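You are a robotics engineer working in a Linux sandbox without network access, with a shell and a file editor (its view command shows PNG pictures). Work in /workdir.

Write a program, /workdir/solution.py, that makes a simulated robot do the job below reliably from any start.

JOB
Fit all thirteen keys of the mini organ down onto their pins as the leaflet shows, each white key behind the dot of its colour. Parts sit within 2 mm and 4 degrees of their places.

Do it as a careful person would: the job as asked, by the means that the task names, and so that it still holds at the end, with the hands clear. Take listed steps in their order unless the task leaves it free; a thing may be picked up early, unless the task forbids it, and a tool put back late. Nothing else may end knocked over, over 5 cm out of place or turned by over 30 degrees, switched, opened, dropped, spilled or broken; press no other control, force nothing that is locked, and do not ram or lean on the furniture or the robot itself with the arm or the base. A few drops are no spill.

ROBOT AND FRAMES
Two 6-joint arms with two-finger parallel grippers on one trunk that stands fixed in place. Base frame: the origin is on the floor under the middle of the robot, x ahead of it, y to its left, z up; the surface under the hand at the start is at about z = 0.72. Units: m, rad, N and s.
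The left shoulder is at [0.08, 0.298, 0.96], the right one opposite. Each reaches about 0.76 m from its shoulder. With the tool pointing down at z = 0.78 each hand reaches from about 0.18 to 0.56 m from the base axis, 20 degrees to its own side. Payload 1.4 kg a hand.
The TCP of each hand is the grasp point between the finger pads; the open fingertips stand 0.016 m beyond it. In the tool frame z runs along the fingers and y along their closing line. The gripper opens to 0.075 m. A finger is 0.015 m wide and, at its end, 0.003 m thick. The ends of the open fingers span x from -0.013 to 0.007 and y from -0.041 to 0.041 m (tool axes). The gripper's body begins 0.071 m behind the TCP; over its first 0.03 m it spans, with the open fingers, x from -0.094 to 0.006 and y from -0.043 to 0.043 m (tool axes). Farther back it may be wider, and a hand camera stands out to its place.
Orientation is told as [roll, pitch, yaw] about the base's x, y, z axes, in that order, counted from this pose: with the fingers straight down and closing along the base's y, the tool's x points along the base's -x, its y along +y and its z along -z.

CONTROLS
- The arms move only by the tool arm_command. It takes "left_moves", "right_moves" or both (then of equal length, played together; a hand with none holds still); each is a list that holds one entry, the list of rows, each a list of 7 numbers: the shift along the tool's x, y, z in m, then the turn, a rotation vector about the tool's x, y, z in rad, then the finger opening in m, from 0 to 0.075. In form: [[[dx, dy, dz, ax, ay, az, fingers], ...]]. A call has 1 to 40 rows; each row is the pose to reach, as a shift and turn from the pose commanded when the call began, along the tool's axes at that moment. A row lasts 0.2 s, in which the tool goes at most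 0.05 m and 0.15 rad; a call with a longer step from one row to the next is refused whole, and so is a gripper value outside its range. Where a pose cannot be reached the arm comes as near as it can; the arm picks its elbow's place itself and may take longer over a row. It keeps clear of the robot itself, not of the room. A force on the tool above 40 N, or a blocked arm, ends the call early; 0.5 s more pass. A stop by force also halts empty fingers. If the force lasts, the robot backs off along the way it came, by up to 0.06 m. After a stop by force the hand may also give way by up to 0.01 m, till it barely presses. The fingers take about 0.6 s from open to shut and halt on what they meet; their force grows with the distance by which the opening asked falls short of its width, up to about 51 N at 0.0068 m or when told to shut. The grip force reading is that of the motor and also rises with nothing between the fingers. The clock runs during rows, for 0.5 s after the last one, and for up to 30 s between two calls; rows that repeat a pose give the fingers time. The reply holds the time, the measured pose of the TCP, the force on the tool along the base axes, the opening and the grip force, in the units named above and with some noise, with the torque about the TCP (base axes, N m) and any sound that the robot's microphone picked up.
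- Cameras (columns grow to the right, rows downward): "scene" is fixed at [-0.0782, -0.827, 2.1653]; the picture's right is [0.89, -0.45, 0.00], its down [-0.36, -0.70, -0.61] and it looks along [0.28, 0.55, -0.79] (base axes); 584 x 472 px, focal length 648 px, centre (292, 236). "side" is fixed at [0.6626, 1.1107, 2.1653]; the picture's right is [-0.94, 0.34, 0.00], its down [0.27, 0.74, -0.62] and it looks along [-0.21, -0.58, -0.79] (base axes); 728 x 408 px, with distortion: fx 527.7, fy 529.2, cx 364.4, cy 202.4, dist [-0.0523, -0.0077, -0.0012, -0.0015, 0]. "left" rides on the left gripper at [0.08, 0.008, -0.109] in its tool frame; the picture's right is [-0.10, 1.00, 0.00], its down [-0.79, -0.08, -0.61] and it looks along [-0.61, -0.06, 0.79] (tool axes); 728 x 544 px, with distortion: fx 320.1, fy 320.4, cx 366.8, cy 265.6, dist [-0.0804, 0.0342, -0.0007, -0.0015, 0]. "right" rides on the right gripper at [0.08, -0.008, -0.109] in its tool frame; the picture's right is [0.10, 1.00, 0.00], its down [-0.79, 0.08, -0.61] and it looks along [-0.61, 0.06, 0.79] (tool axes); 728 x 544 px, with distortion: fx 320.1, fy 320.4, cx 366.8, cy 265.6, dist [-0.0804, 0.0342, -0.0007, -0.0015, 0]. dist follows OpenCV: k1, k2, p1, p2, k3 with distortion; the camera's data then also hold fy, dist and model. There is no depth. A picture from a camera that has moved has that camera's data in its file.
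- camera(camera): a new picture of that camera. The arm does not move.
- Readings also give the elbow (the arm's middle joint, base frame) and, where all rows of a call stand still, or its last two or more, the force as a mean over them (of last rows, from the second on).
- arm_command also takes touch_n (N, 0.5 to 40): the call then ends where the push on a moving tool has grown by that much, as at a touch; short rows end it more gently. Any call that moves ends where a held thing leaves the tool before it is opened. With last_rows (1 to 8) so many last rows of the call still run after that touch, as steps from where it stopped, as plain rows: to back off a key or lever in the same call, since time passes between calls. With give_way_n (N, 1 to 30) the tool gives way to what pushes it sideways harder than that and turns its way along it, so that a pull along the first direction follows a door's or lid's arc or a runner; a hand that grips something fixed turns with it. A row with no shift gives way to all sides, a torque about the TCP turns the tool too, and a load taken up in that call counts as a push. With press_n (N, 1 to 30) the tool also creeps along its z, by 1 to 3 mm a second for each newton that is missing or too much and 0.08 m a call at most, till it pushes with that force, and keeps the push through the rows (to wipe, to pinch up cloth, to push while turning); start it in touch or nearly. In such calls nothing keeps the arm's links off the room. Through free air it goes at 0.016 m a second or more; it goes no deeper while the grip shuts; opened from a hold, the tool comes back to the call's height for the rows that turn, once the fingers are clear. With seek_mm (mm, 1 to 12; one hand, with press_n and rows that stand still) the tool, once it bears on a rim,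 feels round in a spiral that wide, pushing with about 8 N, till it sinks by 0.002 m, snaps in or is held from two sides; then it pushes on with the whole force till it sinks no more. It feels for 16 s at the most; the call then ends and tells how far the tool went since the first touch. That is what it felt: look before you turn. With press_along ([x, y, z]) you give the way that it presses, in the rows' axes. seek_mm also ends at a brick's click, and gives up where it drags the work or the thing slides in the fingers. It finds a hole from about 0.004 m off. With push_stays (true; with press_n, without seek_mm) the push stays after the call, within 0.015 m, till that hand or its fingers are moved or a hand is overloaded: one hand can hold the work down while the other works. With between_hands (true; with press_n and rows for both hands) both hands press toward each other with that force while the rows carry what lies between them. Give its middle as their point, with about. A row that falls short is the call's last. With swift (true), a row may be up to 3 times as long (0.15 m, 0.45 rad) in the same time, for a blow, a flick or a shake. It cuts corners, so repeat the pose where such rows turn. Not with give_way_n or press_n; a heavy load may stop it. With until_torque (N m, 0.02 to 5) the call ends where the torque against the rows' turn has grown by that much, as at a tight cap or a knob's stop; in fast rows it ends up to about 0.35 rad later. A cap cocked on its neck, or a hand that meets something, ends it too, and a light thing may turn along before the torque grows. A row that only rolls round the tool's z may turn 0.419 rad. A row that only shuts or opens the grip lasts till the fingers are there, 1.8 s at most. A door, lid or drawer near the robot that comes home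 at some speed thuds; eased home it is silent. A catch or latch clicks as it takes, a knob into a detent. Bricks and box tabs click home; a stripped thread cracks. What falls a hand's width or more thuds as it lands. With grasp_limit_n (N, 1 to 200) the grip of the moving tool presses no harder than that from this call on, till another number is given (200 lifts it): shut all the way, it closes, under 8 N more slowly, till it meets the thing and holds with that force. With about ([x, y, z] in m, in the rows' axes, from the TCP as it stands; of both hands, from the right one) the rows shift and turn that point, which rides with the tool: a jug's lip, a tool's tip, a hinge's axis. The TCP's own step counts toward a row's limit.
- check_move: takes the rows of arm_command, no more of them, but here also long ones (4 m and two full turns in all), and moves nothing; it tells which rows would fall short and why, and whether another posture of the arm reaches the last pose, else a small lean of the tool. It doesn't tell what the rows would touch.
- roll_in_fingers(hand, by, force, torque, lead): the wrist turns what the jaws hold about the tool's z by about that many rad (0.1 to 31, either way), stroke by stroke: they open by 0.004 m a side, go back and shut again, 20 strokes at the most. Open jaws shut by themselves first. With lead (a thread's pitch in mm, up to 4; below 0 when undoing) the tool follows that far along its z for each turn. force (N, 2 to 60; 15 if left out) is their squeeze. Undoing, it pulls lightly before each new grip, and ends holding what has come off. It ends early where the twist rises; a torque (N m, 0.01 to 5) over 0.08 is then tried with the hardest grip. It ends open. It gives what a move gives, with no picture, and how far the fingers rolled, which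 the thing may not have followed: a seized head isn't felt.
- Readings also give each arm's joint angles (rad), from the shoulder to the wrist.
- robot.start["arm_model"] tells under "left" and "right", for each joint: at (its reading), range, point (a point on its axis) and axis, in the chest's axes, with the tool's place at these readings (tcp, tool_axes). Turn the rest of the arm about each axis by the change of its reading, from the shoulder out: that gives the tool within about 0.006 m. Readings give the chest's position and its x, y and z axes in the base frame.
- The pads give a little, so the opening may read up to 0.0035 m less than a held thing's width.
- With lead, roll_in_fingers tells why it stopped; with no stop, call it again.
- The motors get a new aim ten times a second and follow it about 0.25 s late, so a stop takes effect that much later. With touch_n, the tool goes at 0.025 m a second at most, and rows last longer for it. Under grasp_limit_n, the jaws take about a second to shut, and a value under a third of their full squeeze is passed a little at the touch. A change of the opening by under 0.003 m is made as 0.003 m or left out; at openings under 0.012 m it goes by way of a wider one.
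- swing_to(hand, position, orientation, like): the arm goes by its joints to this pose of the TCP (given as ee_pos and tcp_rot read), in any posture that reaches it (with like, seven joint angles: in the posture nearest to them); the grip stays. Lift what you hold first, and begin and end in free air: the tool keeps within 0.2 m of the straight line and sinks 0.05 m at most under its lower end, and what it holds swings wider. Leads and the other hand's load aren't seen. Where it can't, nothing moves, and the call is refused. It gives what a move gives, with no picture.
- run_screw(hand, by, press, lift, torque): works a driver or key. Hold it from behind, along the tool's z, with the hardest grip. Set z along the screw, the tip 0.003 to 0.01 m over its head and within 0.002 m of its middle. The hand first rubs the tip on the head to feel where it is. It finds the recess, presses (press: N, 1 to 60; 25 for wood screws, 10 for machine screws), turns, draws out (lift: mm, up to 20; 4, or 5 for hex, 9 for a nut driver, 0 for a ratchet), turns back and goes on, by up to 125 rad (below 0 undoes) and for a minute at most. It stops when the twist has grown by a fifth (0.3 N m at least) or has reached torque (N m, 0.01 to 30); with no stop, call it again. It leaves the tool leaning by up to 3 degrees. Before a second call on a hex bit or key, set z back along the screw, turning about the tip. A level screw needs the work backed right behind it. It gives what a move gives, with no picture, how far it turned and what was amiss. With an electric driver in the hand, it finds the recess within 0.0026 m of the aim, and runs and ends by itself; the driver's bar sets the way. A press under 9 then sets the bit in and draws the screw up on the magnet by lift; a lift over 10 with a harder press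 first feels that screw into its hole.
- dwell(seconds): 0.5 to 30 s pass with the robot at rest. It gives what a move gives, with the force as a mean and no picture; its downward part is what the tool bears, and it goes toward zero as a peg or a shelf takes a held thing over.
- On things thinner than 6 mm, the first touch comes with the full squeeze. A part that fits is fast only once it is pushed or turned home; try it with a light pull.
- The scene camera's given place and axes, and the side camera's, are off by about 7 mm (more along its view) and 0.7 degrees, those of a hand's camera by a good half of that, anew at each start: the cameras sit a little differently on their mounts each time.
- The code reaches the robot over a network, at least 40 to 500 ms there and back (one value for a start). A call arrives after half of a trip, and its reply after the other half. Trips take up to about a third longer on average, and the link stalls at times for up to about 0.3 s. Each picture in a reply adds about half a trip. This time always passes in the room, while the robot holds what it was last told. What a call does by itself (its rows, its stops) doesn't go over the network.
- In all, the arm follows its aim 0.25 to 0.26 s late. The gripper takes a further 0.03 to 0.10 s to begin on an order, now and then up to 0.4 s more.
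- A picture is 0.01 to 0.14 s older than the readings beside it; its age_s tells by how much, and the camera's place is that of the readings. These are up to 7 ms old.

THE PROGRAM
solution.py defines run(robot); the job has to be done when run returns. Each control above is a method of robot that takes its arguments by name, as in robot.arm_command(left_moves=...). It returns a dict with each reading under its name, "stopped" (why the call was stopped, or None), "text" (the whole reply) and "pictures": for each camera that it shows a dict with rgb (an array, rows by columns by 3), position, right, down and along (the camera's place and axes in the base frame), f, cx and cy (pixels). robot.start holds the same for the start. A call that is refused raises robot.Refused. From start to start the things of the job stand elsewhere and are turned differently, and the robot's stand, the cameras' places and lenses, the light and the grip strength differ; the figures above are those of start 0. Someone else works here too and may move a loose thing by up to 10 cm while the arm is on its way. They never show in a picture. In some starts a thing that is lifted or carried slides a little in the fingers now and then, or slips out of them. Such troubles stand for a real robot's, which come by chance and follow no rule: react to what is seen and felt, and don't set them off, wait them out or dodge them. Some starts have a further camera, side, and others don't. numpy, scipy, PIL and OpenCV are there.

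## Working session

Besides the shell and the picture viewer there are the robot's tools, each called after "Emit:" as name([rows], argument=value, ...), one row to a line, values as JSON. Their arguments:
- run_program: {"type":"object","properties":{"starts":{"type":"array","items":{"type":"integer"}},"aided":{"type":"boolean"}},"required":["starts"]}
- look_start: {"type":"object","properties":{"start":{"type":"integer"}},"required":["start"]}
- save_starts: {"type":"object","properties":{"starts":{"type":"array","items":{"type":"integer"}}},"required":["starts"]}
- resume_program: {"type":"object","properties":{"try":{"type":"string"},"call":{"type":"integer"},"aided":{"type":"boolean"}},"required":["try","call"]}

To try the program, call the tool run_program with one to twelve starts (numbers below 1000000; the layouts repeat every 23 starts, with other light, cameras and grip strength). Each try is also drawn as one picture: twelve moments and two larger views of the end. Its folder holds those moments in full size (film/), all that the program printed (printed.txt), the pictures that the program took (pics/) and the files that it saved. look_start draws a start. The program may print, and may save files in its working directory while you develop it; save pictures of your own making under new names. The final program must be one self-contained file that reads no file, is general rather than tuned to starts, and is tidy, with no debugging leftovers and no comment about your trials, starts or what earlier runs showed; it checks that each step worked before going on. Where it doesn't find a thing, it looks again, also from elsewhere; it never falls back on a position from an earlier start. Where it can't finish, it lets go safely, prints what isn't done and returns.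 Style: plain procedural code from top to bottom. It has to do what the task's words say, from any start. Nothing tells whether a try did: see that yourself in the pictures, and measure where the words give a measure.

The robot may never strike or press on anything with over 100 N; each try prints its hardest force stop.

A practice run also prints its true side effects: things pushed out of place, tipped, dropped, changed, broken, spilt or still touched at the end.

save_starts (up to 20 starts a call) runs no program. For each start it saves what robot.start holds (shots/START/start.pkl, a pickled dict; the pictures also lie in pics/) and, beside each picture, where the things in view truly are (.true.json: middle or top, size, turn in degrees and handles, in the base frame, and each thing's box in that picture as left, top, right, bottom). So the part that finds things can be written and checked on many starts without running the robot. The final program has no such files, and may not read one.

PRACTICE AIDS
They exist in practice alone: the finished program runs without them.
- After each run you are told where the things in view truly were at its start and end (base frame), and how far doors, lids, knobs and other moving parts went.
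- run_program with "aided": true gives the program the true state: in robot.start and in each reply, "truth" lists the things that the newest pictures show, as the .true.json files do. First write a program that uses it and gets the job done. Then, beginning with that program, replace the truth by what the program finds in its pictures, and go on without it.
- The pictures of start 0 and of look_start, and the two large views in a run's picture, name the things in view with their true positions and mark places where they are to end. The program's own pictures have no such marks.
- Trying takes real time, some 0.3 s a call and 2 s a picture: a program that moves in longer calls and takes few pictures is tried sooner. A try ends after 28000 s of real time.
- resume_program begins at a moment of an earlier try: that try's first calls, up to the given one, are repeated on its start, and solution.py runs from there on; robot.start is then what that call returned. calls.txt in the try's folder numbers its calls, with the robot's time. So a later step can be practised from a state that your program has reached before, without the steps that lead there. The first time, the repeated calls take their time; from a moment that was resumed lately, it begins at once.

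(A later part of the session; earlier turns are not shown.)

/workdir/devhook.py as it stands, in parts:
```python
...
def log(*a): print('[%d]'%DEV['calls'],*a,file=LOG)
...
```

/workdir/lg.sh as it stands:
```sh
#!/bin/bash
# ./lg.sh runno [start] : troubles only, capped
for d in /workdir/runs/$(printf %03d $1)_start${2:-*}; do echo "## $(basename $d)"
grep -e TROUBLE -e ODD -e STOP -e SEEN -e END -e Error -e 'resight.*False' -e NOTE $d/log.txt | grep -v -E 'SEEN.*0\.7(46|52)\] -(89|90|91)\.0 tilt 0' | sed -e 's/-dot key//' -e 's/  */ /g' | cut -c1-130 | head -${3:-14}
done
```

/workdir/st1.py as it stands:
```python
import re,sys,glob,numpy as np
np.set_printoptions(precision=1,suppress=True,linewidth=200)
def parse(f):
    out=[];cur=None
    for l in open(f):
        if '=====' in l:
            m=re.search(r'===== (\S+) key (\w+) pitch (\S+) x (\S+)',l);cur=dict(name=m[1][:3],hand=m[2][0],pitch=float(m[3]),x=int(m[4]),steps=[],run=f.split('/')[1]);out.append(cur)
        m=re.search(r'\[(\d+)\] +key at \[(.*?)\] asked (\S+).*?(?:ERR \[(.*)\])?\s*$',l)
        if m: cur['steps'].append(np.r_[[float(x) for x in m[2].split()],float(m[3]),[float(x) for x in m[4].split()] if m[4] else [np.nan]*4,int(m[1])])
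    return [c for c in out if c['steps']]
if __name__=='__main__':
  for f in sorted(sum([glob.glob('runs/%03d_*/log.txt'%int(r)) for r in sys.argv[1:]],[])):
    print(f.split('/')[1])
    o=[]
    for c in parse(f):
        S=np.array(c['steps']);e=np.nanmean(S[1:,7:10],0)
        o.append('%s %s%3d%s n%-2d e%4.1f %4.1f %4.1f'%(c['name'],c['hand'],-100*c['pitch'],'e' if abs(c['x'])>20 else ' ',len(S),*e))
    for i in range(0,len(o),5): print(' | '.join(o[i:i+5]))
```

Emit:
run_program(starts=[0,2,4,5,7,9,11,12], aided=true)

```text
start 0: the program ran to its end; ended at 749 s after 512 calls; force stops 0; side effects: none; picture: runs/026_start0/film.png
truly, at the start (base frame, m): red-dot key middle [0.345, 0.41, 0.73], turned -109.0 degrees; orange-dot key middle [0.476, -0.039, 0.73], turned -92.0 degrees; yellow-dot key middle [0.459, 0.322, 0.73], turned -103.0 degrees; green-dot key middle [0.269, -0.131, 0.73], turned 77.0 degrees; blue-dot key middle [0.289, -0.035, 0.73], turned -90.0 degrees; purple-dot key middle [0.538, 0.383, 0.73], turned -85.0 degrees; pink-dot key middle [0.471, -0.119, 0.73], turned -86.0 degrees; black-dot key middle [0.249, 0.3, 0.73], turned -93.0 degrees; sharp key middle [0.245, 0.242, 0.736], turned -83.0 degrees; sharp key middle [0.226, 0.196, 0.736], turned -101.0 degrees; sharp key middle [0.23, 0.149, 0.736], turned -83.0 degrees; sharp key middle [0.244, 0.102, 0.736], turned -90.0 degrees; sharp key middle [0.251, 0.026, 0.736], turned -53.0 degrees; key frame middle [0.422, 0.15, 0.736], turned -90.0 degrees; badge box middle [0.363, 0.555, 0.728], turned 7.0 degrees; album tin middle [0.248, 0.555, 0.728], turned -6.0 degrees
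truly, at the end (base frame, m): red-dot key middle [0.405, 0.232, 0.746], turned -90.0 degrees; orange-dot key middle [0.405, 0.209, 0.746], turned -90.0 degrees; yellow-dot key middle [0.405, 0.185, 0.746], turned -90.0 degrees; green-dot key middle [0.405, 0.162, 0.746], turned -90.0 degrees; blue-dot key middle [0.405, 0.138, 0.746], turned -90.0 degrees; purple-dot key middle [0.405, 0.115, 0.746], turned -90.0 degrees; pink-dot key middle [0.405, 0.091, 0.746], turned -90.0 degrees; black-dot key middle [0.405, 0.068, 0.746], turned -90.0 degrees; sharp key middle [0.431, 0.223, 0.752], turned -90.0 degrees; sharp key middle [0.43, 0.194, 0.752], turned -90.0 degrees; sharp key middle [0.43, 0.153, 0.752], turned -90.0 degrees; sharp key middle [0.43, 0.127, 0.752], turned -90.0 degrees; sharp key middle [0.431, 0.1, 0.752], turned -89.0 degrees; album tin middle [0.248, 0.555, 0.728], turned -6.0 degrees; badge box middle [0.363, 0.555, 0.728], turned 7.0 degrees; demo tape box middle [0.478, 0.57, 0.728], turned -2.0 degrees

start 2: the program ran to its end; ended at 691 s after 497 calls; force stops 0; side effects: none; picture: runs/026_start2/film.png
truly, at the start (base frame, m): red-dot key middle [0.386, 0.363, 0.73], turned -69.0 degrees; orange-dot key middle [0.565, -0.101, 0.73], turned -107.0 degrees; yellow-dot key middle [0.518, 0.268, 0.73], turned -87.0 degrees; green-dot key middle [0.336, -0.178, 0.73], turned -92.0 degrees; blue-dot key middle [0.371, -0.101, 0.73], turned -89.0 degrees; purple-dot key middle [0.538, 0.361, 0.73], turned -78.0 degrees; pink-dot key middle [0.62, -0.167, 0.73], turned -90.0 degrees; black-dot key middle [0.362, 0.281, 0.73], turned -72.0 degrees; sharp key middle [0.329, 0.193, 0.736], turned -86.0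 degrees; sharp key middle [0.348, 0.137, 0.736], turned -83.0 degrees; sharp key middle [0.31, 0.082, 0.736], turned -89.0 degrees; sharp key middle [0.359, 0.051, 0.736], turned -89.0 degrees; sharp key middle [0.367, -0.031, 0.736], turned -40.0 degrees; key frame middle [0.522, 0.1, 0.736], turned -90.0 degrees; album tin middle [0.348, 0.505, 0.728], turned -6.0 degrees; badge box middle [0.463, 0.505, 0.728], turned 7.0 degrees
truly, at the end (base frame, m): red-dot key middle [0.505, 0.182, 0.746], turned -90.0 degrees; orange-dot key middle [0.505, 0.159, 0.746], turned -90.0 degrees; yellow-dot key middle [0.505, 0.135, 0.746], turned -90.0 degrees; green-dot key middle [0.505, 0.112, 0.746], turned -90.0 degrees; blue-dot key middle [0.505, 0.088, 0.746], turned -90.0 degrees; purple-dot key middle [0.505, 0.065, 0.746], turned -90.0 degrees; pink-dot key middle [0.505, 0.041, 0.746], turned -90.0 degrees; black-dot key middle [0.505, 0.018, 0.746], turned -90.0 degrees; sharp key middle [0.531, 0.173, 0.752], turned -90.0 degrees; sharp key middle [0.531, 0.144, 0.752], turned -90.0 degrees; sharp key middle [0.53, 0.102, 0.752], turned -90.0 degrees; sharp key middle [0.531, 0.076, 0.752], turned -89.0 degrees; sharp key middle [0.531, 0.05, 0.752], turned -90.0 degrees; album tin middle [0.348, 0.505, 0.728], turned -6.0 degrees; badge box middle [0.463, 0.505, 0.728], turned 7.0 degrees; brown mailer right inner wall middle [0.423, 0.631, 0.721], turned to 0.0 degrees (shut 90.0, open 0.0)
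truly, parts that move: brown mailer right inner wall turns from 90 (shut) to 0 (open) degrees: 0 at the start, 0 to 0 on the way, 0 at the end

start 4: the program ran to its end; ended at 789 s after 603 calls; force stops 0; side effects: none; picture: runs/026_start4/film.png
truly, at the start (base frame, m): red-dot key middle [0.359, 0.337, 0.73], turned -77.0 degrees; orange-dot key middle [0.547, -0.056, 0.73], turned -103.0 degrees; yellow-dot key middle [0.565, 0.29, 0.73], turned -98.0 degrees; green-dot key middle [0.369, -0.16, 0.73], turned -101.0 degrees; blue-dot key middle [0.375, -0.097, 0.73], turned 81.0 degrees; purple-dot key middle [0.541, 0.385, 0.73], turned -113.0 degrees; pink-dot key middle [0.571, -0.143, 0.73], turned -80.0 degrees; black-dot key middle [0.363, 0.269, 0.73], turned -84.0 degrees; sharp key middle [0.344, 0.216, 0.736], turned -79.0 degrees; sharp key middle [0.339, 0.147, 0.736], turned -79.0 degrees; sharp key middle [0.313, 0.102, 0.736], turned -96.0 degrees; sharp key middle [0.321, 0.068, 0.736], turned -89.0 degrees; sharp key middle [0.333, -0.001, 0.736], turned 109.0 degrees; key frame middle [0.522, 0.1, 0.736], turned -90.0 degrees; album tin middle [0.348, 0.505, 0.728], turned -6.0 degrees; badge box middle [0.463, 0.505, 0.728], turned 7.0 degrees
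truly, at the end (base frame, m): red-dot key middle [0.505, 0.182, 0.746], turned -90.0 degrees; orange-dot key middle [0.505, 0.159, 0.746], turned -90.0 degrees; yellow-dot key middle [0.505, 0.135, 0.746], turned -90.0 degrees; green-dot key middle [0.505, 0.112, 0.746], turned -90.0 degrees; blue-dot key middle [0.505, 0.088, 0.746], turned -90.0 degrees; purple-dot key middle [0.505, 0.065, 0.746], turned -90.0 degrees; pink-dot key middle [0.505, 0.041, 0.746], turned -90.0 degrees; black-dot key middle [0.505, 0.018, 0.746], turned -90.0 degrees; sharp key middle [0.531, 0.173, 0.752], turned -90.0 degrees; sharp key middle [0.53, 0.144, 0.752], turned -90.0 degrees; sharp key middle [0.531, 0.102, 0.752], turned -90.0 degrees; sharp key middle [0.53, 0.077, 0.752], turned -91.0 degrees; sharp key middle [0.53, 0.05, 0.752], turned -90.0 degrees; album tin middle [0.348, 0.505, 0.728], turned -6.0 degrees; badge box middle [0.463, 0.505, 0.728], turned 7.0 degrees; brown mailer right inner wall middle [0.423, 0.631, 0.721], turned to 0.0 degrees (shut 90.0, open 0.0)
truly, parts that move: brown mailer right inner wall turns from 90 (shut) to 0 (open) degrees: 0 at the start, 0 to 0 on the way, 0 at the end

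start 5: the program ran to its end; ended at 904 s after 777 calls; force stops 0; side effects: none; picture: runs/026_start5/film.png
truly, at the start (base frame, m): red-dot key middle [0.408, 0.223, 0.73], turned -82.0 degrees; orange-dot key middle [0.546, -0.223, 0.73], turned -95.0 degrees; yellow-dot key middle [0.511, 0.114, 0.73], turned -88.0 degrees; green-dot key middle [0.386, -0.314, 0.73], turned -74.0 degrees; blue-dot key middle [0.37, -0.243, 0.73], turned -89.0 degrees; purple-dot key middle [0.559, 0.238, 0.73], turned -110.0 degrees; pink-dot key middle [0.558, -0.276, 0.73], turned -91.0 degrees; black-dot key middle [0.36, 0.148, 0.73], turned -88.0 degrees; sharp key middle [0.326, 0.087, 0.736], turned -68.0 degrees; sharp key middle [0.309, 0.01, 0.736], turned -86.0 degrees; sharp key middle [0.346, -0.042, 0.736], turned -105.0 degrees; sharp key middle [0.328, -0.093, 0.736], turned -82.0 degrees; sharp key middle [0.342, -0.158, 0.736], turned 49.0 degrees; key frame middle [0.522, -0.05, 0.736], turned -90.0 degrees; album tin middle [0.348, 0.355, 0.728], turned -6.0 degrees; badge box middle [0.463, 0.355, 0.728], turned 7.0 degrees
truly, at the end (base frame, m): red-dot key middle [0.506, 0.032, 0.746], turned -90.0 degrees; orange-dot key middle [0.505, 0.009, 0.746], turned -90.0 degrees; yellow-dot key middle [0.506, -0.015, 0.746], turned -90.0 degrees; green-dot key middle [0.505, -0.038, 0.746], turned -90.0 degrees; blue-dot key middle [0.505, -0.062, 0.746], turned -90.0 degrees; purple-dot key middle [0.505, -0.085, 0.746], turned -90.0 degrees; pink-dot key middle [0.505, -0.109, 0.746], turned -90.0 degrees; black-dot key middle [0.505, -0.132, 0.746], turned -90.0 degrees; sharp key middle [0.53, 0.023, 0.752], turned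 -90.0 degrees; sharp key middle [0.531, -0.006, 0.752], turned -90.0 degrees; sharp key middle [0.531, -0.047, 0.752], turned -90.0 degrees; sharp key middle [0.53, -0.074, 0.752], turned -90.0 degrees; sharp key middle [0.531, -0.1, 0.752], turned -90.0 degrees; album tin middle [0.348, 0.355, 0.728], turned -6.0 degrees; badge box middle [0.463, 0.355, 0.728], turned 7.0 degrees; brown mailer right inner wall middle [0.423, 0.481, 0.721], turned to 0.0 degrees (shut 90.0, open 0.0)
truly, parts that move: brown mailer right inner wall turns from 90 (shut) to 0 (open) degrees: 0 at the start, 0 to 0 on the way, 0 at the end

start 7: the program ran to its end; ended at 1307 s after 800 calls; force stops 0; side effects: none; picture: runs/026_start7/film.png
truly, at the start (base frame, m): red-dot key middle [0.493, 0.433, 0.73], turned -92.0 degrees; orange-dot key middle [0.559, -0.063, 0.73], turned -90.0 degrees; yellow-dot key middle [0.521, 0.258, 0.73], turned -93.0 degrees; green-dot key middle [0.384, -0.131, 0.73], turned -116.0 degrees; blue-dot key middle [0.383, -0.048, 0.73], turned -81.0 degrees; purple-dot key middle [0.537, 0.346, 0.73], turned -101.0 degrees; pink-dot key middle [0.557, -0.149, 0.73], turned -103.0 degrees; black-dot key middle [0.334, 0.297, 0.73], turned -94.0 degrees; sharp key middle [0.382, 0.25, 0.736], turned -85.0 degrees; sharp key middle [0.353, 0.194, 0.736], turned -108.0 degrees; sharp key middle [0.321, 0.113, 0.736], turned -78.0 degrees; sharp key middle [0.334, 0.042, 0.736], turned -75.0 degrees; sharp key middle [0.354, -0.003, 0.736], turned -92.0 degrees; album tin middle [0.348, 0.505, 0.728], turned -6.0 degrees; key frame middle [0.522, 0.1, 0.736], turned -90.0 degrees; badge box middle [0.463, 0.505,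 0.728], turned 7.0 degrees
truly, at the end (base frame, m): red-dot key middle [0.505, 0.182, 0.746], turned -90.0 degrees; orange-dot key middle [0.505, 0.159, 0.746], turned -90.0 degrees; yellow-dot key middle [0.506, 0.135, 0.746], turned -90.0 degrees; green-dot key middle [0.505, 0.112, 0.746], turned -90.0 degrees; blue-dot key middle [0.505, 0.088, 0.746], turned -90.0 degrees; purple-dot key middle [0.505, 0.065, 0.746], turned -90.0 degrees; pink-dot key middle [0.506, 0.041, 0.746], turned -90.0 degrees; black-dot key middle [0.506, 0.018, 0.746], turned -90.0 degrees; sharp key middle [0.531, 0.173, 0.752], turned -90.0 degrees; sharp key middle [0.53, 0.144, 0.752], turned -90.0 degrees; sharp key middle [0.531, 0.103, 0.752], turned -90.0 degrees; sharp key middle [0.531, 0.077, 0.752], turned -90.0 degrees; sharp key middle [0.531, 0.051, 0.752], turned -90.0 degrees; album tin middle [0.348, 0.505, 0.728], turned -6.0 degrees; badge box middle [0.463, 0.505, 0.728], turned 7.0 degrees; brown mailer right inner wall middle [0.423, 0.631, 0.721], turned to 0.0 degrees (shut 90.0, open 0.0)
truly, parts that move: brown mailer right inner wall turns from 90 (shut) to 0 (open) degrees: 0 at the start, 0 to 0 on the way, 0 at the end

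start 9: the program ran to its end; ended at 384 s after 286 calls; force stops 0; side effects: none; picture: runs/026_start9/film.png
truly, at the start (base frame, m): red-dot key middle [0.267, 0.269, 0.73], turned -98.0 degrees; orange-dot key middle [0.466, -0.157, 0.73], turned -86.0 degrees; yellow-dot key middle [0.424, 0.198, 0.73], turned -92.0 degrees; green-dot key middle [0.264, -0.212, 0.73], turned 105.0 degrees; blue-dot key middle [0.297, -0.146, 0.73], turned -88.0 degrees; purple-dot key middle [0.446, 0.287, 0.73], turned -89.0 degrees; pink-dot key middle [0.45, -0.237, 0.73], turned -87.0 degrees; black-dot key middle [0.233, 0.191, 0.73], turned -90.0 degrees; sharp key middle [0.253, 0.113, 0.736], turned 69.0 degrees; sharp key middle [0.24, 0.038, 0.736], turned -89.0 degrees; sharp key middle [0.225, -0.017, 0.736], turned -87.0 degrees; sharp key middle [0.254, -0.058, 0.736], turned -93.0 degrees; sharp key middle [0.242, -0.091, 0.736], turned -93.0 degrees; key frame middle [0.422, 0.0, 0.736], turned -90.0 degrees; album tin middle [0.248, 0.405, 0.728], turned -6.0 degrees; badge box middle [0.363, 0.405, 0.728], turned 7.0 degrees
truly, at the end (base frame, m): red-dot key middle [0.406, 0.082, 0.746], turned -90.0 degrees; orange-dot key middle [0.405, 0.059, 0.746], turned -90.0 degrees; yellow-dot key middle [0.406, 0.035, 0.746], turned -90.0 degrees; green-dot key middle [0.244, -0.236, 0.73], turned 31.0 degrees; blue-dot key middle [0.297, -0.146, 0.73], turned -88.0 degrees; purple-dot key middle [0.446, 0.287, 0.73], turned -89.0 degrees; pink-dot key middle [0.45, -0.237, 0.73], turned -87.0 degrees; black-dot key middle [0.233, 0.191, 0.73], turned -90.0 degrees; sharp key middle [0.253, 0.113, 0.736], turned 69.0 degrees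; sharp key middle [0.24, 0.038, 0.736], turned -89.0 degrees; sharp key middle [0.225, -0.017, 0.736], turned -87.0 degrees; sharp key middle [0.254, -0.058, 0.736], turned -93.0 degrees; sharp key middle [0.242, -0.091, 0.736], turned -93.0 degrees; album tin middle [0.248, 0.405, 0.728], turned -6.0 degrees; badge box middle [0.363, 0.405, 0.728], turned 7.0 degrees; brown mailer right inner wall middle [0.323, 0.531, 0.721], turned to 0.0 degrees (shut 90.0, open 0.0)
truly, parts that move: brown mailer right inner wall turns from 90 (shut) to 0 (open) degrees: 0 at the start, 0 to 0 on the way, 0 at the end
Not done: the green-dot key is not in its place

start 11: the program ran to its end; ended at 909 s after 570 calls; force stops 0; side effects: none; picture: runs/026_start11/film.png
truly, at the start (base frame, m): red-dot key middle [0.426, 0.371, 0.73], turned -89.0 degrees; orange-dot key middle [0.542, -0.121, 0.73], turned -85.0 degrees; yellow-dot key middle [0.567, 0.24, 0.73], turned -100.0 degrees; green-dot key middle [0.361, -0.205, 0.73], turned -86.0 degrees; blue-dot key middle [0.351, -0.13, 0.73], turned -101.0 degrees; purple-dot key middle [0.558, 0.31, 0.73], turned -98.0 degrees; pink-dot key middle [0.529, -0.188, 0.73], turned -85.0 degrees; black-dot key middle [0.389, 0.208, 0.73], turned 87.0 degrees; sharp key middle [0.324, 0.142, 0.736], turned 81.0 degrees; sharp key middle [0.318, 0.083, 0.736], turned -88.0 degrees; sharp key middle [0.312, 0.049, 0.736], turned -89.0 degrees; sharp key middle [0.324, -0.011, 0.736], turned -77.0 degrees; sharp key middle [0.353, -0.061, 0.736], turned -75.0 degrees; key frame middle [0.522, 0.05, 0.736], turned -90.0 degrees; album tin middle [0.348, 0.455, 0.728], turned -6.0 degrees;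 badge box middle [0.463, 0.455, 0.728], turned 7.0 degrees
truly, at the end (base frame, m): red-dot key middle [0.505, 0.132, 0.746], turned -90.0 degrees; orange-dot key middle [0.505, 0.109, 0.746], turned -90.0 degrees; yellow-dot key middle [0.505, 0.085, 0.746], turned -90.0 degrees; green-dot key middle [0.506, 0.062, 0.746], turned -90.0 degrees; blue-dot key middle [0.505, 0.038, 0.746], turned -90.0 degrees; purple-dot key middle [0.505, 0.015, 0.746], turned -90.0 degrees; pink-dot key middle [0.506, -0.009, 0.746], turned -90.0 degrees; black-dot key middle [0.505, -0.032, 0.746], turned -90.0 degrees; sharp key middle [0.531, 0.123, 0.752], turned -90.0 degrees; sharp key middle [0.531, 0.094, 0.752], turned -90.0 degrees; sharp key middle [0.531, 0.052, 0.752], turned -90.0 degrees; sharp key middle [0.531, 0.026, 0.752], turned -90.0 degrees; sharp key middle [0.531, 0.0, 0.752], turned -91.0 degrees; album tin middle [0.348, 0.455, 0.728], turned -6.0 degrees; badge box middle [0.463, 0.455, 0.728], turned 7.0 degrees; brown mailer right inner wall middle [0.423, 0.581, 0.721], turned to 0.0 degrees (shut 90.0, open 0.0)
truly, parts that move: brown mailer right inner wall turns from 90 (shut) to 0 (open) degrees: 0 at the start, 0 to 0 on the way, 0 at the end

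start 12: the program ran to its end; ended at 1031 s after 755 calls; force stops 0; side effects: none; picture: runs/026_start12/film.png
truly, at the start (base frame, m): red-dot key middle [0.364, 0.434, 0.73], turned 94.0 degrees; orange-dot key middle [0.56, -0.08, 0.73], turned -77.0 degrees; yellow-dot key middle [0.535, 0.277, 0.73], turned -79.0 degrees; green-dot key middle [0.293, -0.13, 0.73], turned -107.0 degrees; blue-dot key middle [0.285, -0.059, 0.73], turned -87.0 degrees; purple-dot key middle [0.479, 0.346, 0.73], turned -82.0 degrees; pink-dot key middle [0.45, -0.159, 0.73], turned -113.0 degrees; black-dot key middle [0.323, 0.28, 0.73], turned -92.0 degrees; sharp key middle [0.279, 0.241, 0.736], turned 88.0 degrees; sharp key middle [0.267, 0.156, 0.736], turned -120.0 degrees; sharp key middle [0.304, 0.099, 0.736], turned -81.0 degrees; sharp key middle [0.273, 0.064, 0.736], turned -90.0 degrees; sharp key middle [0.264, 0.008, 0.736], turned -101.0 degrees; key frame middle [0.472, 0.1, 0.736], turned -90.0 degrees; album tin middle [0.298, 0.505, 0.728], turned -6.0 degrees; badge box middle [0.413, 0.505, 0.728], turned 7.0 degrees
truly, at the end (base frame, m): red-dot key middle [0.456, 0.182, 0.746], turned -90.0 degrees; orange-dot key middle [0.455, 0.159, 0.746], turned -90.0 degrees; yellow-dot key middle [0.455, 0.135, 0.746], turned -90.0 degrees; green-dot key middle [0.455, 0.112, 0.746], turned -90.0 degrees; blue-dot key middle [0.455, 0.088, 0.746], turned -90.0 degrees; purple-dot key middle [0.456, 0.065, 0.746], turned -90.0 degrees; pink-dot key middle [0.455, 0.042, 0.746], turned -90.0 degrees; black-dot key middle [0.456, 0.018, 0.746], turned -90.0 degrees; sharp key middle [0.48, 0.173, 0.752], turned -90.0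 degrees; sharp key middle [0.481, 0.144, 0.752], turned -90.0 degrees; sharp key middle [0.481, 0.103, 0.752], turned -89.0 degrees; sharp key middle [0.48, 0.077, 0.752], turned -90.0 degrees; sharp key middle [0.481, 0.05, 0.752], turned -90.0 degrees; album tin middle [0.298, 0.505, 0.728], turned -6.0 degrees; badge box middle [0.413, 0.505, 0.728], turned 7.0 degrees; brown mailer right inner wall middle [0.373, 0.631, 0.721], turned to 0.0 degrees (shut 90.0, open 0.0)
truly, parts that move: brown mailer right inner wall turns from 90 (shut) to 0 (open) degrees: 0 at the start, 0 to 0 on the way, 0 at the end
```

```bash
cd /workdir; ./lg.sh 26 '*' 16 | head -90
```

```text
## 026_start0
[172] SEEN green [0.354, 0.364, 0.73] 19.0 tilt 0 prev [353. 365. 771. 19. 1.]
[512] END 13 seated 758s
## 026_start11
[113] SEEN orange [0.478, -0.121, 0.73] -113.0 tilt 0 prev [ 479. -121. 773. -113. 0.]
[178] SEEN green [0.327, -0.182, 0.73] -85.0 tilt 0 prev [ 361. -205. 730. -86. 0.]
[178] resight green False 0.28 31 [ 4.36 -6.13 1.1 0.03 0.05 1.04]
[178] TROUBLE the green is not where it was
[212] SEEN green [0.363, -0.205, 0.73] -113.0 tilt 0 prev [ 364. -206. 771. -113. 1.]
[355] SEEN black [0.383, 0.09, 0.73] -5.0 tilt 0 prev [383. 89. 770. -5. 0.]
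[406] SEEN sharp key [0.322, 0.308, 0.736] -5.0 tilt 0 prev [323. 313. 773. -5. 0.]
[570] END 13 seated 885s
## 026_start12
[82] SEEN red [0.346, 0.386, 0.73] 30.0 tilt 0 prev [346. 386. 769. 30. 0.]
[133] SEEN orange [0.459, -0.06, 0.73] -103.0 tilt 0 prev [ 459. -62. 774. -103. 0.]
[377] SEEN sharp key [0.309, 0.245, 0.736] -6.0 tilt 0 prev [307. 243. 777. -6. 2.]
[448] TROUBLE the sharp key does not go onto its pins
[461] SEEN sharp key [0.479, 0.251, 0.736] -91.0 tilt 0 prev [481. 252. 780. -90. 1.]
[592] SEEN sharp key [0.335, -0.058, 0.736] -90.0 tilt 0 prev [334. -59. 778. -91. 1.]
[651] TROUBLE the sharp key does not go onto its pins
[725] SEEN sharp key [0.324, -0.015, 0.736] -175.0 tilt 0 prev [ 325. -17. 776. -174. 1.]
[755] END 13 seated 1038s
## 026_start2
[123] SEEN orange [0.476, -0.071, 0.73] -114.0 tilt 0 prev [ 475. -69. 772. -114. 0.]
[497] END 13 seated 718s
## 026_start4
[197] SEEN blue [0.349, -0.105, 0.765] 174.0 tilt 13 prev [375. -97. 730. 81. 0.]
[206] SEEN blue [0.348, -0.112, 0.73] 175.0 tilt 0 prev [ 349. -105. 765. 174. 13.]
[302] ODD {'stopped in row 4 (left hand)': 'the held thing left the tool; the commanded pose is now the measured one'}
[302] STOP stopped in row 4 (left hand): the held thing left the tool; the commanded pose is now the measured one
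[302] TROUBLE the left arm was stopped: stopped in row 4 (left hand): the held thing left the tool; the commanded pose is now the 
[303] SEEN black [0.352, 0.269, 0.73] -83.0 tilt 0 prev [363. 269. 730. -84. 0.]
[316] ODD {'stopped in row 4 (left hand)': 'the held thing left the tool; the commanded pose is now the measured one'}
[316] STOP stopped in row 4 (left hand): the held thing left the tool; the commanded pose is now the measured one
[316] TROUBLE the left arm was stopped: stopped in row 4 (left hand): the held thing left the tool; the commanded pose is now the 
[317] SEEN black [0.348, 0.27, 0.73] -82.0 tilt 0 prev [352. 269. 730. -83. 0.]
[443] TROUBLE the sharp key does not go onto its pins
[456] SEEN sharp key [0.511, 0.252, 0.736] -89.0 tilt 0 prev [511. 252. 777. -90. 0.]
[561] SEEN sharp key [0.33, -0.009, 0.736] -126.0 tilt 0 prev [ 329. -7. 776. -125. 1.]
[603] END 13 seated 817s
## 026_start5
[398] SEEN sharp key [0.323, 0.046, 0.736] -54.0 tilt 0 prev [323. 47. 776. -54. 2.]
[603] TROUBLE the sharp key does not go onto its pins
[616] SEEN sharp key [0.493, -0.203, 0.736] -90.0 tilt 0 prev [ 494. -203. 780. -90. 1.]
[671] TROUBLE the sharp key does not go onto its pins
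[731] TROUBLE the sharp key does not go onto its pins
[777] END 13 seated 1010s
## 026_start7
[117] SEEN orange [0.469, -0.089, 0.73] -89.0 tilt 0 prev [468. -88. 770. -89. 1.]
[415] SEEN sharp key [0.525, 0.145, 0.77] -90.0 tilt 6 prev [527. 144. 775. -90. 5.]
[419] TROUBLE the sharp key does not go onto its pins
[422] SEEN sharp key [0.524, 0.145, 0.793] -90.0 tilt 6 prev [525. 145. 770. -90. 6.]
[432] SEEN sharp key [0.519, 0.287, 0.736] -161.0 tilt 0 prev [ 518. 288. 777. -161. 5.]
[576] TROUBLE the sharp key does not go onto its pins
[589] SEEN sharp key [0.369, 0.098, 0.736] -173.0 tilt 0 prev [ 366. 97. 776. -173. 5.]
[671] TROUBLE the sharp key does not go onto its pins
[715] SEEN sharp key [0.53, 0.05, 0.769] -91.0 tilt 6 prev [524. 51. 792. -90. 4.]
[719] SEEN sharp key [0.527, 0.049, 0.777] -91.0 tilt 6 prev [530. 50. 769. -91. 6.]
[743] TROUBLE the sharp key does not go onto its pins
[800] END 13 seated 1335s
## 026_start9
[175] ODD {'right hand out of reach, approached as far as the arm can': "row 1 (row 1: the arm would meet the robot's body; short 
[176] SEEN green [0.244, -0.236, 0.73] 31.0 tilt 0 prev [ 244. -237. 773. 31. 0.]
[177] ODD {'right hand out of reach, approached as far as the arm can': "row 1 (row 1: the arm would meet the robot's body; short 
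[179] ODD {'right hand out of reach, approached as far as the arm can': "row 2 (row 2: the arm would meet the robot's body; short 
[180] ODD {'right hand out of reach, approached as far as the arm can': "row 2 (row 2: the arm would meet the robot's body; short 
[181] ODD {'right hand out of reach, approached as far as the arm can': "row 2 (row 2: the arm would meet the robot's body; short 
[182] ODD {'right hand out of reach, approached as far as the arm can': "row 1 (row 1: the arm would meet the robot's body; short 
[183] ODD {'right hand out of reach, approached as far as the arm can': "row 2 (row 2: the arm would meet the robot's body; short 
[184] ODD {'right hand out of reach, approached as far as the arm can': "row 2 (row 2: the arm would meet the robot's body; short 
[185] ODD {'right hand out of reach, approached as far as the arm can': "row 1 (row 1: the arm would meet the robot's body; short 
[186] ODD {'right hand out of reach, approached as far as the arm can': "row 1 (row 1: the arm would meet the robot's body; short 
[187] ODD {'right hand out of reach, approached as far as the arm can': "row 2 (row 2: the arm would meet the robot's body; short 
[188] ODD {'right hand out of reach, approached as far as the arm can': "row 2 (row 2: the arm would meet the robot's body; short 
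[189] ODD {'right hand out of reach, approached as far as the arm can': "row 1 (row 1: the arm would meet the robot's body; short 
[190] ODD {'right hand out of reach, approached as far as the arm can': "row 1 (row 1: the arm would meet the robot's body; short 
[191] ODD {'right hand out of reach, approached as far as the arm can': "row 2 (row 2: the arm would meet the robot's body; short 
```

```bash
cd /workdir
python3 - <<'EOF'
import sys;sys.path.insert(0,'/workdir')
from st1 import *
for f in sorted(glob.glob('runs/026_*/log.txt')):
    o=[]
    for c in parse(f):
        S=np.array(c['steps']);e=np.nanmean(S[1:,7:10],0)
        if c['name']=='sha' or len(S)>12: o.append('%s%s%d%s@%d n%d e%.1f %.1f %.1f'%(c['name'][0],c['hand'],-100*c['pitch'],'e' if abs(c['x'])>20 else '',S[0,-1],len(S),*e))
    print(f.split('/')[1][9:],' | '.join(o))
EOF
awk -F'[][]' '($2>=185 && $2<=200)||($2>=292 && $2<=330)' runs/026_start4/log.txt | grep -e ===== -e shut -e 'at grip' -e held | grep -v -e STOP -e ODD -e TROU | sed 's/  */ /g' | cut -c1-110 | head -16
```

```text
0 sl0@328 n13 e0.9 -0.3 -1.7 | sl0@371 n5 e1.0 0.2 -1.4 | sl0@398 n5 e1.1 0.2 -0.6 | sl0@425 n16 e1.1 0.0 -1.8 | sl0@475 n14 e1.2 -0.0 -1.8
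11 sl20@416 n5 e0.8 -0.5 -0.2 | sl25@443 n7 e0.8 -0.8 -0.1 | sl30@475 n5 e0.7 -0.5 0.2 | sl40@503 n5 e0.2 -0.3 0.2 | sr45@533 n14 e0.6 0.1 0.0
12 sl0@386 n32 e0.9 -0.6 -1.3 | sl0@470 n14 e1.0 -0.3 -1.0 | sl0@515 n10 e-0.1 -0.0 2.2 | sl5@552 n6 e0.5 0.0 -0.4 | sl10@603 n25 e1.0 -0.4 -1.6 | sl10@673 n14 e1.1 -0.3 -1.6 | sl15@734 n6 e-0.2 0.2 1.7
2 sl10@340 n10 e0.8 -0.4 -1.3 | sl15@378 n9 e0.7 -0.5 -0.5 | sl20@414 n5 e0.8 -0.3 -0.6 | sl25@443 n8 e0.5 -0.2 -0.1 | sl30@476 n6 e0.7 -0.2 -0.0
4 sl15@362 n8 e1.1 -0.4 -0.4 | sl15@395 n25 e0.9 -0.7 -0.1 | sl15@465 n6 e0.8 -0.5 -0.8 | sl20@494 n5 e0.7 -0.5 -0.2 | sl25@522 n6 e0.7 -0.4 -0.3 | sl30@570 n12 e0.9 -0.3 0.1
5 or20e@106 n16 e-1.3 -0.1 1.0 | yl20e@158 n14 e-0.8 0.1 0.8 | sl35@362 n6 e0.2 -0.5 0.4 | sl40@407 n16 e0.0 -0.5 0.1 | sr30@458 n15 e0.7 0.3 -0.3 | sr25@505 n13 e1.3 0.5 -1.0 | sr20@549 n28 e1.6 0.5 -1.3 | sr20@625 n24 e1.6 0.5 -1.2 | sr20@693 n20 e1.5 0.5 -1.4 | sr20@753 n7 e1.5 0.2 -1.4
7 sl10@331 n12 e0.9 -0.3 -0.7 | sl15@373 n24 e1.0 -0.7 -0.4 | sl15@441 n12 e1.1 -0.4 -0.8 | sl20@482 n13 e1.5 -0.1 -2.0 | sl25@526 n26 e1.3 -0.0 -0.7 | sl25@598 n6 e0.8 -0.1 -0.4 | sl30@627 n23 e1.7 -0.6 -1.3 | sl30@693 n26 e1.3 0.5 0.2 | sl30@765 n13 e0.9 -0.4 0.1
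9 
[192] at grip [-0.06 0.17 0.76 0.09 -0.21 0.19]
[193] shut F [0.6, 0.2, 0.5] gap 10.5
[197] held 0.69 27 [-5.51 -0.36 1.68 0.5 2.41 -0.36]
[300] at grip [-0.51 -0.59 -0.11 -0.04 -0.02 -0.09]
[301] shut F [-0.7, 0.2, -0.5] gap 21.6
[307] ===== black-dot key left pitch -0.15 x -45 
[314] at grip [-0.27 -0.1 -0.24 0.17 0.02 -0.1 ]
[315] shut F [0.6, -0.2, -0.1] gap 21.6
[321] ===== black-dot key left pitch -0.15 x -45 
[328] at grip [-0.41 -0.5 -0.97 -0.02 -0.08 -0.32]
[329] shut F [-1.5, 0.8, 0.9] gap 21.6
```

```bash
cd /workdir && wc -l src/*.py devhook.py && cat src/a_base.py
```

```text
  304 src/a_base.py
  110 src/b_shapes.py
  188 src/c_vision.py
  134 src/d_calib.py
  199 src/e_survey.py
  103 src/f_plan.py
  237 src/g_work.py
   34 src/z_run.py
   80 devhook.py
 1389 total
"""Fit the thirteen keys of the mini organ onto their pins.

The hand cameras do all the measuring: edge models of the frame and the keys are fitted to their
pictures. The frame also serves to calibrate each arm. Each key is then taken by the top of its
sides, brought over its pins under the eye of the camera, lowered, let go and pressed home.

Poses are 4 x 4 matrices in the base frame. A key's x runs from its front to its rear, the frame's
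x from its row of dots to its back; both have y to the left and the origin under their middle.
"""
import cv2
import numpy as np
from scipy.optimize import least_squares
from scipy.spatial.transform import Rotation

MM = 0.001
DEG = np.pi / 180
DESK = 0.72
RANDOM = np.random.default_rng(0)


class Trouble(Exception):
    """A step did not work out."""


# ---------------------------------------------------------------- poses

def pose(rotation, position):
    T = np.eye(4)
    T[:3, :3], T[:3, 3] = rotation, position
    return T


def inverse(T):
    return pose(T[:3, :3].T, -T[:3, :3].T @ T[:3, 3])


def mapped(T, points):
    return np.asarray(points) @ T[:3, :3].T + T[:3, 3]


def turn(vector):
    return cv2.Rodrigues(np.asarray(vector, float))[0]


def twist(v):
    """Pose from a shift and a rotation vector."""
    return pose(turn(v[3:]), v[:3])


def untwist(T):
    return np.r_[T[:3, 3], Rotation.from_matrix(T[:3, :3]).as_rotvec()]


def shift(x=0.0, y=0.0, z=0.0):
    return pose(np.eye(3), [x, y, z])


def on_desk(x, y, yaw):
    return pose(turn([0, 0, yaw]), [x, y, DESK])


def yaw_of(T):
    return np.arctan2(T[1, 0], T[0, 0])


def tilt_of(T):
    return np.arccos(min(T[2, 2], 1.0))


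def tool_pose(position, pitch=0.0, yaw=0.0, roll=0.0):
    return pose(Rotation.from_euler('xyz', [roll, pitch, yaw]).as_matrix() * [-1, 1, -1], position)


def tool_angles(T):
    """Roll, pitch and yaw of a tool pose."""
    return Rotation.from_matrix(T[:3, :3] * [-1, 1, -1]).as_euler('xyz')


def spread(x, y, z, roll, pitch, yaw):
    """Uncertainty of a pose along and about its own axes, from mm and degrees."""
    return np.array([x * MM, y * MM, z * MM, roll * DEG, pitch * DEG, yaw * DEG])


def nearest_rotation(axes):
    u, _, vt = np.linalg.svd(np.array(axes, float).T)
    return u @ vt


# ---------------------------------------------------------------- arms

JOINTS = [0, 1, 3, 4, 5, 6]
ELBOW_BENT, ELBOW_EASY = 0.5, 0.85
# Front and top of the shelf that carries the arms, and how far they keep their cameras from it.
SHELF_FRONT, SHELF_TOP, SHELF_BERTH = 0.168, 0.838, 0.029
# How far friction keeps each motor behind its aim, and how far its gears let the arm lag behind the motor.
FRICTION = np.array([2.4, 6.0, 3.2, 3.2, 2.6, 2.6]) / 1000
BACKLASH = np.array([2.5, 0, 0, 0, 0, 0]) / 1000


def make_hand(robot, name):
    model = robot.start['arm_model'][name]
    chest = np.array(robot.start['chest position'])
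    axes = np.array(model['axis'])[JOINTS]
    hand = dict(robot=robot, name=name, side=1 if name == 'left' else -1,
                zero=np.array(model['at'])[JOINTS], limits=np.array(model['range'])[JOINTS],
                pivots=np.array(model['point'])[JOINTS] + chest,
                axes=axes / np.linalg.norm(axes, axis=1)[:, None],
                home=pose(nearest_rotation(model['tool_axes']), model['tcp'] + chest),
                error=np.zeros(18), opening=0.075, key=None, grip=None, parked=False, partner=None)
    hand['q'] = hand['zero']
    note_reading(hand, robot.start)
    hand['aim'], hand['slack'] = hand['motors'], np.zeros(6)
    hand['mount'] = inverse(chain_pose(hand, hand['motors'])[0]) @ given_camera_pose(robot.start['pictures'][name])
    hand['tip'] = inverse(hand['mount']) @ shift(5 * MM, 0, 16 * MM)
    return hand


def given_camera_pose(picture):
    return pose(nearest_rotation([picture['right'], picture['down'], picture['along']]), picture['position'])


def chain_pose(hand, q):
    """Tool pose at these joint angles, and its Jacobian."""
    T, axes, pivots = np.eye(4), [], []
    for axis, pivot, angle in zip(hand['axes'], hand['pivots'], q - hand['zero']):
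        axes.append(T[:3, :3] @ axis)
        pivots.append(mapped(T, pivot))
        R = turn(axis * angle)
        T = T @ pose(R, pivot - R @ pivot)
    T = T @ hand['home']
    return T, np.vstack([np.cross(axes, T[:3, 3] - pivots).T, np.transpose(axes)])


def solve_joints(hand, goal, q, margin):
    """Joint angles that come nearest to a tool pose, and how far they miss it."""
    weight = np.array([1, 1, 1, 0.2, 0.2, 0.2])
    for _ in range(30):
        T, J = chain_pose(hand, q)
        miss = weight * np.r_[goal[:3, 3] - T[:3, 3], untwist(goal @ inverse(T))[3:]]
        if np.linalg.norm(miss) < 1e-5:
            break
        J = J * weight[:, None]
        step = np.linalg.solve(J.T @ J + 1e-5 * np.eye(6), J.T @ miss)
        q = np.clip(q + step * min(1, 0.5 / np.abs(step).max()),
                    hand['limits'][:, 0] + margin, hand['limits'][:, 1] - margin)
    return q, np.linalg.norm(miss)


def note_tool_pose(hand, T, guess):
    """Keep the angles of the motors, and those of the joints that they drive."""
    hand['motors'] = solve_joints(hand, T, guess, -0.1)[0]
    hand['q'] = np.clip(hand['q'], hand['motors'] - BACKLASH, hand['motors'] + BACKLASH)


def note_reading(hand, reply):
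    name = hand['name']
    roll, pitch, yaw = reply[name + '_tcp_rot']
    note_tool_pose(hand, tool_pose(reply[name + '_ee_pos'], pitch, yaw, roll), np.array(reply[name + '_joint angles'])[JOINTS])
    hand['gap'] = reply[name + '_finger_gap']


def camera_pose(hand, q, error):
    """Where the camera truly is, given the errors of the arm's base, joints and camera mount."""
    return twist(error[:6]) @ chain_pose(hand, q + error[6:12])[0] @ hand['mount'] @ twist(error[12:])


def tip_pose(hand):
    """True pose of the fingertips: tool axes, at the corner of the pads that faces the camera."""
    return camera_pose(hand, hand['q'], hand['error']) @ hand['tip']


def joints_for(hand, goal, margin=0.0):
    """Joint readings that bring the fingertips to a pose, or None if it is out of reach."""
    error = hand['error']
    tool = inverse(twist(error[:6])) @ goal @ inverse(hand['mount'] @ twist(error[12:]) @ hand['tip'])
    q, miss = solve_joints(hand, tool, hand['zero'], -0.1)
    q = q - error[6:12]
    inside = np.all((q > hand['limits'][:, 0] + margin) & (q < hand['limits'][:, 1] - margin))
    return q if miss < 1e-4 and inside and q[2] > ELBOW_BENT + margin else None


def clears_shelf(hand, q):
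    corners = mapped(chain_pose(hand, q)[0], [hand['mount'][:3, 3], [0, 0.03, -0.085], [0, -0.03, -0.085]])
    return np.all((corners[:, 0] > SHELF_FRONT + SHELF_BERTH) | (corners[:, 2] > SHELF_TOP + SHELF_BERTH))


def strain(hand, goal):
    """Zero for a pose in easy reach, more as the elbow straightens, and infinite out of reach."""
    q = joints_for(hand, goal, margin=0.08)
    return np.inf if q is None or not clears_shelf(hand, q) else max(0.0, ELBOW_EASY - q[2])


def reachable(hand, goal):
    return strain(hand, goal) < np.inf


def within_reach(hand, goal):
    """The pose, drawn toward the shoulder as far as it takes for the arm to get there."""
    inward = (hand['pivots'][0] - goal[:3, 3]) * [1, 1, 0]
    for share in np.arange(0, 0.4, 0.015):
        if joints_for(hand, shift(*share * inward) @ goal, margin=0.02) is not None:
            return shift(*share * inward) @ goal
    return goal


def send(hand, rows):
    try:
        reply = hand['robot'].arm_command(**{hand['name'] + '_moves': [rows]})
    except hand['robot'].Refused as refusal:
        raise Trouble(f'the {hand["name"]} arm refused a move: {refusal}')
    note_reading(hand, reply)
    if reply['stopped']:
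        hand['aim'], hand['slack'] = hand['motors'], np.zeros(6)
        raise Trouble(f'the {hand["name"]} arm was stopped: {reply["stopped"]}')


def unwound_angles(hand, T):
    """Tool angles, with the yaw counted the way round that the wrist can turn."""
    roll, pitch, yaw = tool_angles(T)
    x, y, _ = T[:3, 3] - hand['pivots'][0]
    return np.array([roll, pitch, yaw + 2 * np.pi * np.round((np.arctan2(y, x) - yaw) / (2 * np.pi))])


def straight_line(hand, start, end, step):
    first = unwound_angles(hand, start)
    way, angles = end[:3, 3] - start[:3, 3], unwound_angles(hand, end) - first
    count = int(max(np.linalg.norm(way) / step, np.abs(angles).sum() / 0.11) + 1)
    poses = []
    for share in np.arange(1, count + 1) / count:
        roll, pitch, yaw = first + share * angles
        poses.append(tool_pose(start[:3, 3] + share * way, pitch, yaw, roll))
    return poses


def send_aims(hand, aims):
    """Send aims for the joints as rows, with more rows between them wherever a step would be too long."""
    steps = [hand['aim']]
    for aim in aims:
        stride = untwist(inverse(chain_pose(hand, steps[-1])[0]) @ chain_pose(hand, aim)[0])
        count = int(max(np.linalg.norm(stride[:3]) / 0.043, np.linalg.norm(stride[3:]) / 0.13) + 1)
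        steps += list(np.linspace(steps[-1], aim, count + 1)[1:])
    poses = [chain_pose(hand, aim)[0] for aim in steps]
    for first in range(0, len(poses) - 1, 40):
        send(hand, [[*map(float, untwist(inverse(poses[first]) @ T)), float(hand['opening'])]
                    for T in poses[first + 1:first + 41]])


def move(hand, *goals, step=0.035, opening=None, touching=False):
    """Take the fingertips through poses along straight lines, by so much a row.

    Each joint is aimed ahead by its friction and backlash. Unless the hand may be touching something,
    where it ends up corrects what its aim is taken to be."""
    path = [chain_pose(hand, hand['q'])[0]]
    for goal in goals:
        q = joints_for(hand, goal)
        if q is None:
            raise Trouble(f'the {hand["name"]} arm cannot reach {np.round(goal[:3, 3], 3)}')
        path += straight_line(hand, path[-1], chain_pose(hand, q)[0], step)
    if opening is not None:
        hand['opening'] = opening
    q, slack, expected, aims = hand['q'], hand['slack'], hand['motors'], []
    for T in path[1:]:
        q, before = solve_joints(hand, T, q, 0.02)[0], q
        slack = np.clip(slack + 2000 * (q - before), -1, 1)
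        aims.append(q + slack * (FRICTION + BACKLASH))
        expected = np.clip(expected, aims[-1] - FRICTION, aims[-1] + FRICTION)
    send_aims(hand, aims)
    surprise = hand['motors'] - expected
    log('      move', (tip_pose(hand)[:3, 3] - goals[-1][:3, 3]) * 1e3, 'inno', surprise * 1e3, 'slack', slack, 'T' if touching else '')
    trust = 0 if touching else 0.4 if np.abs(surprise).max() < 0.03 else 1
    hand['aim'], hand['slack'] = aims[-1] + trust * surprise, slack


def set_fingers(hand, opening):
    hand['opening'] = opening
    send(hand, [[0.0] * 6 + [float(opening)]] * 3)


def raise_to(hand, height):
    """Straight up, if the fingertips are lower than this over the desk."""
    for _ in range(3):
        tip = tip_pose(hand)
        rise = DESK + height - tip[2, 3]
        if rise < 8 * MM:
            return
        move(hand, within_reach(hand, shift(z=rise) @ tip), step=0.02)


def travel(hand, goal, height=0.07, opening=None):
    """Up to a safe height over the desk, across, and down to the goal."""
    if not hand['partner']['parked']:
        park(hand['partner'])
    hand['parked'] = False
    raise_to(hand, height)
    rise = max(0.0, DESK + height - goal[2, 3])
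    move(hand, within_reach(hand, shift(z=rise) @ goal), opening=opening)
    if rise > 0:
        move(hand, goal, step=0.015)


def park(hand):
    raise_to(hand, 0.12)
    move(hand, tool_pose([0.27, hand['side'] * 0.38, 0.97]))
    hand['parked'] = True
```

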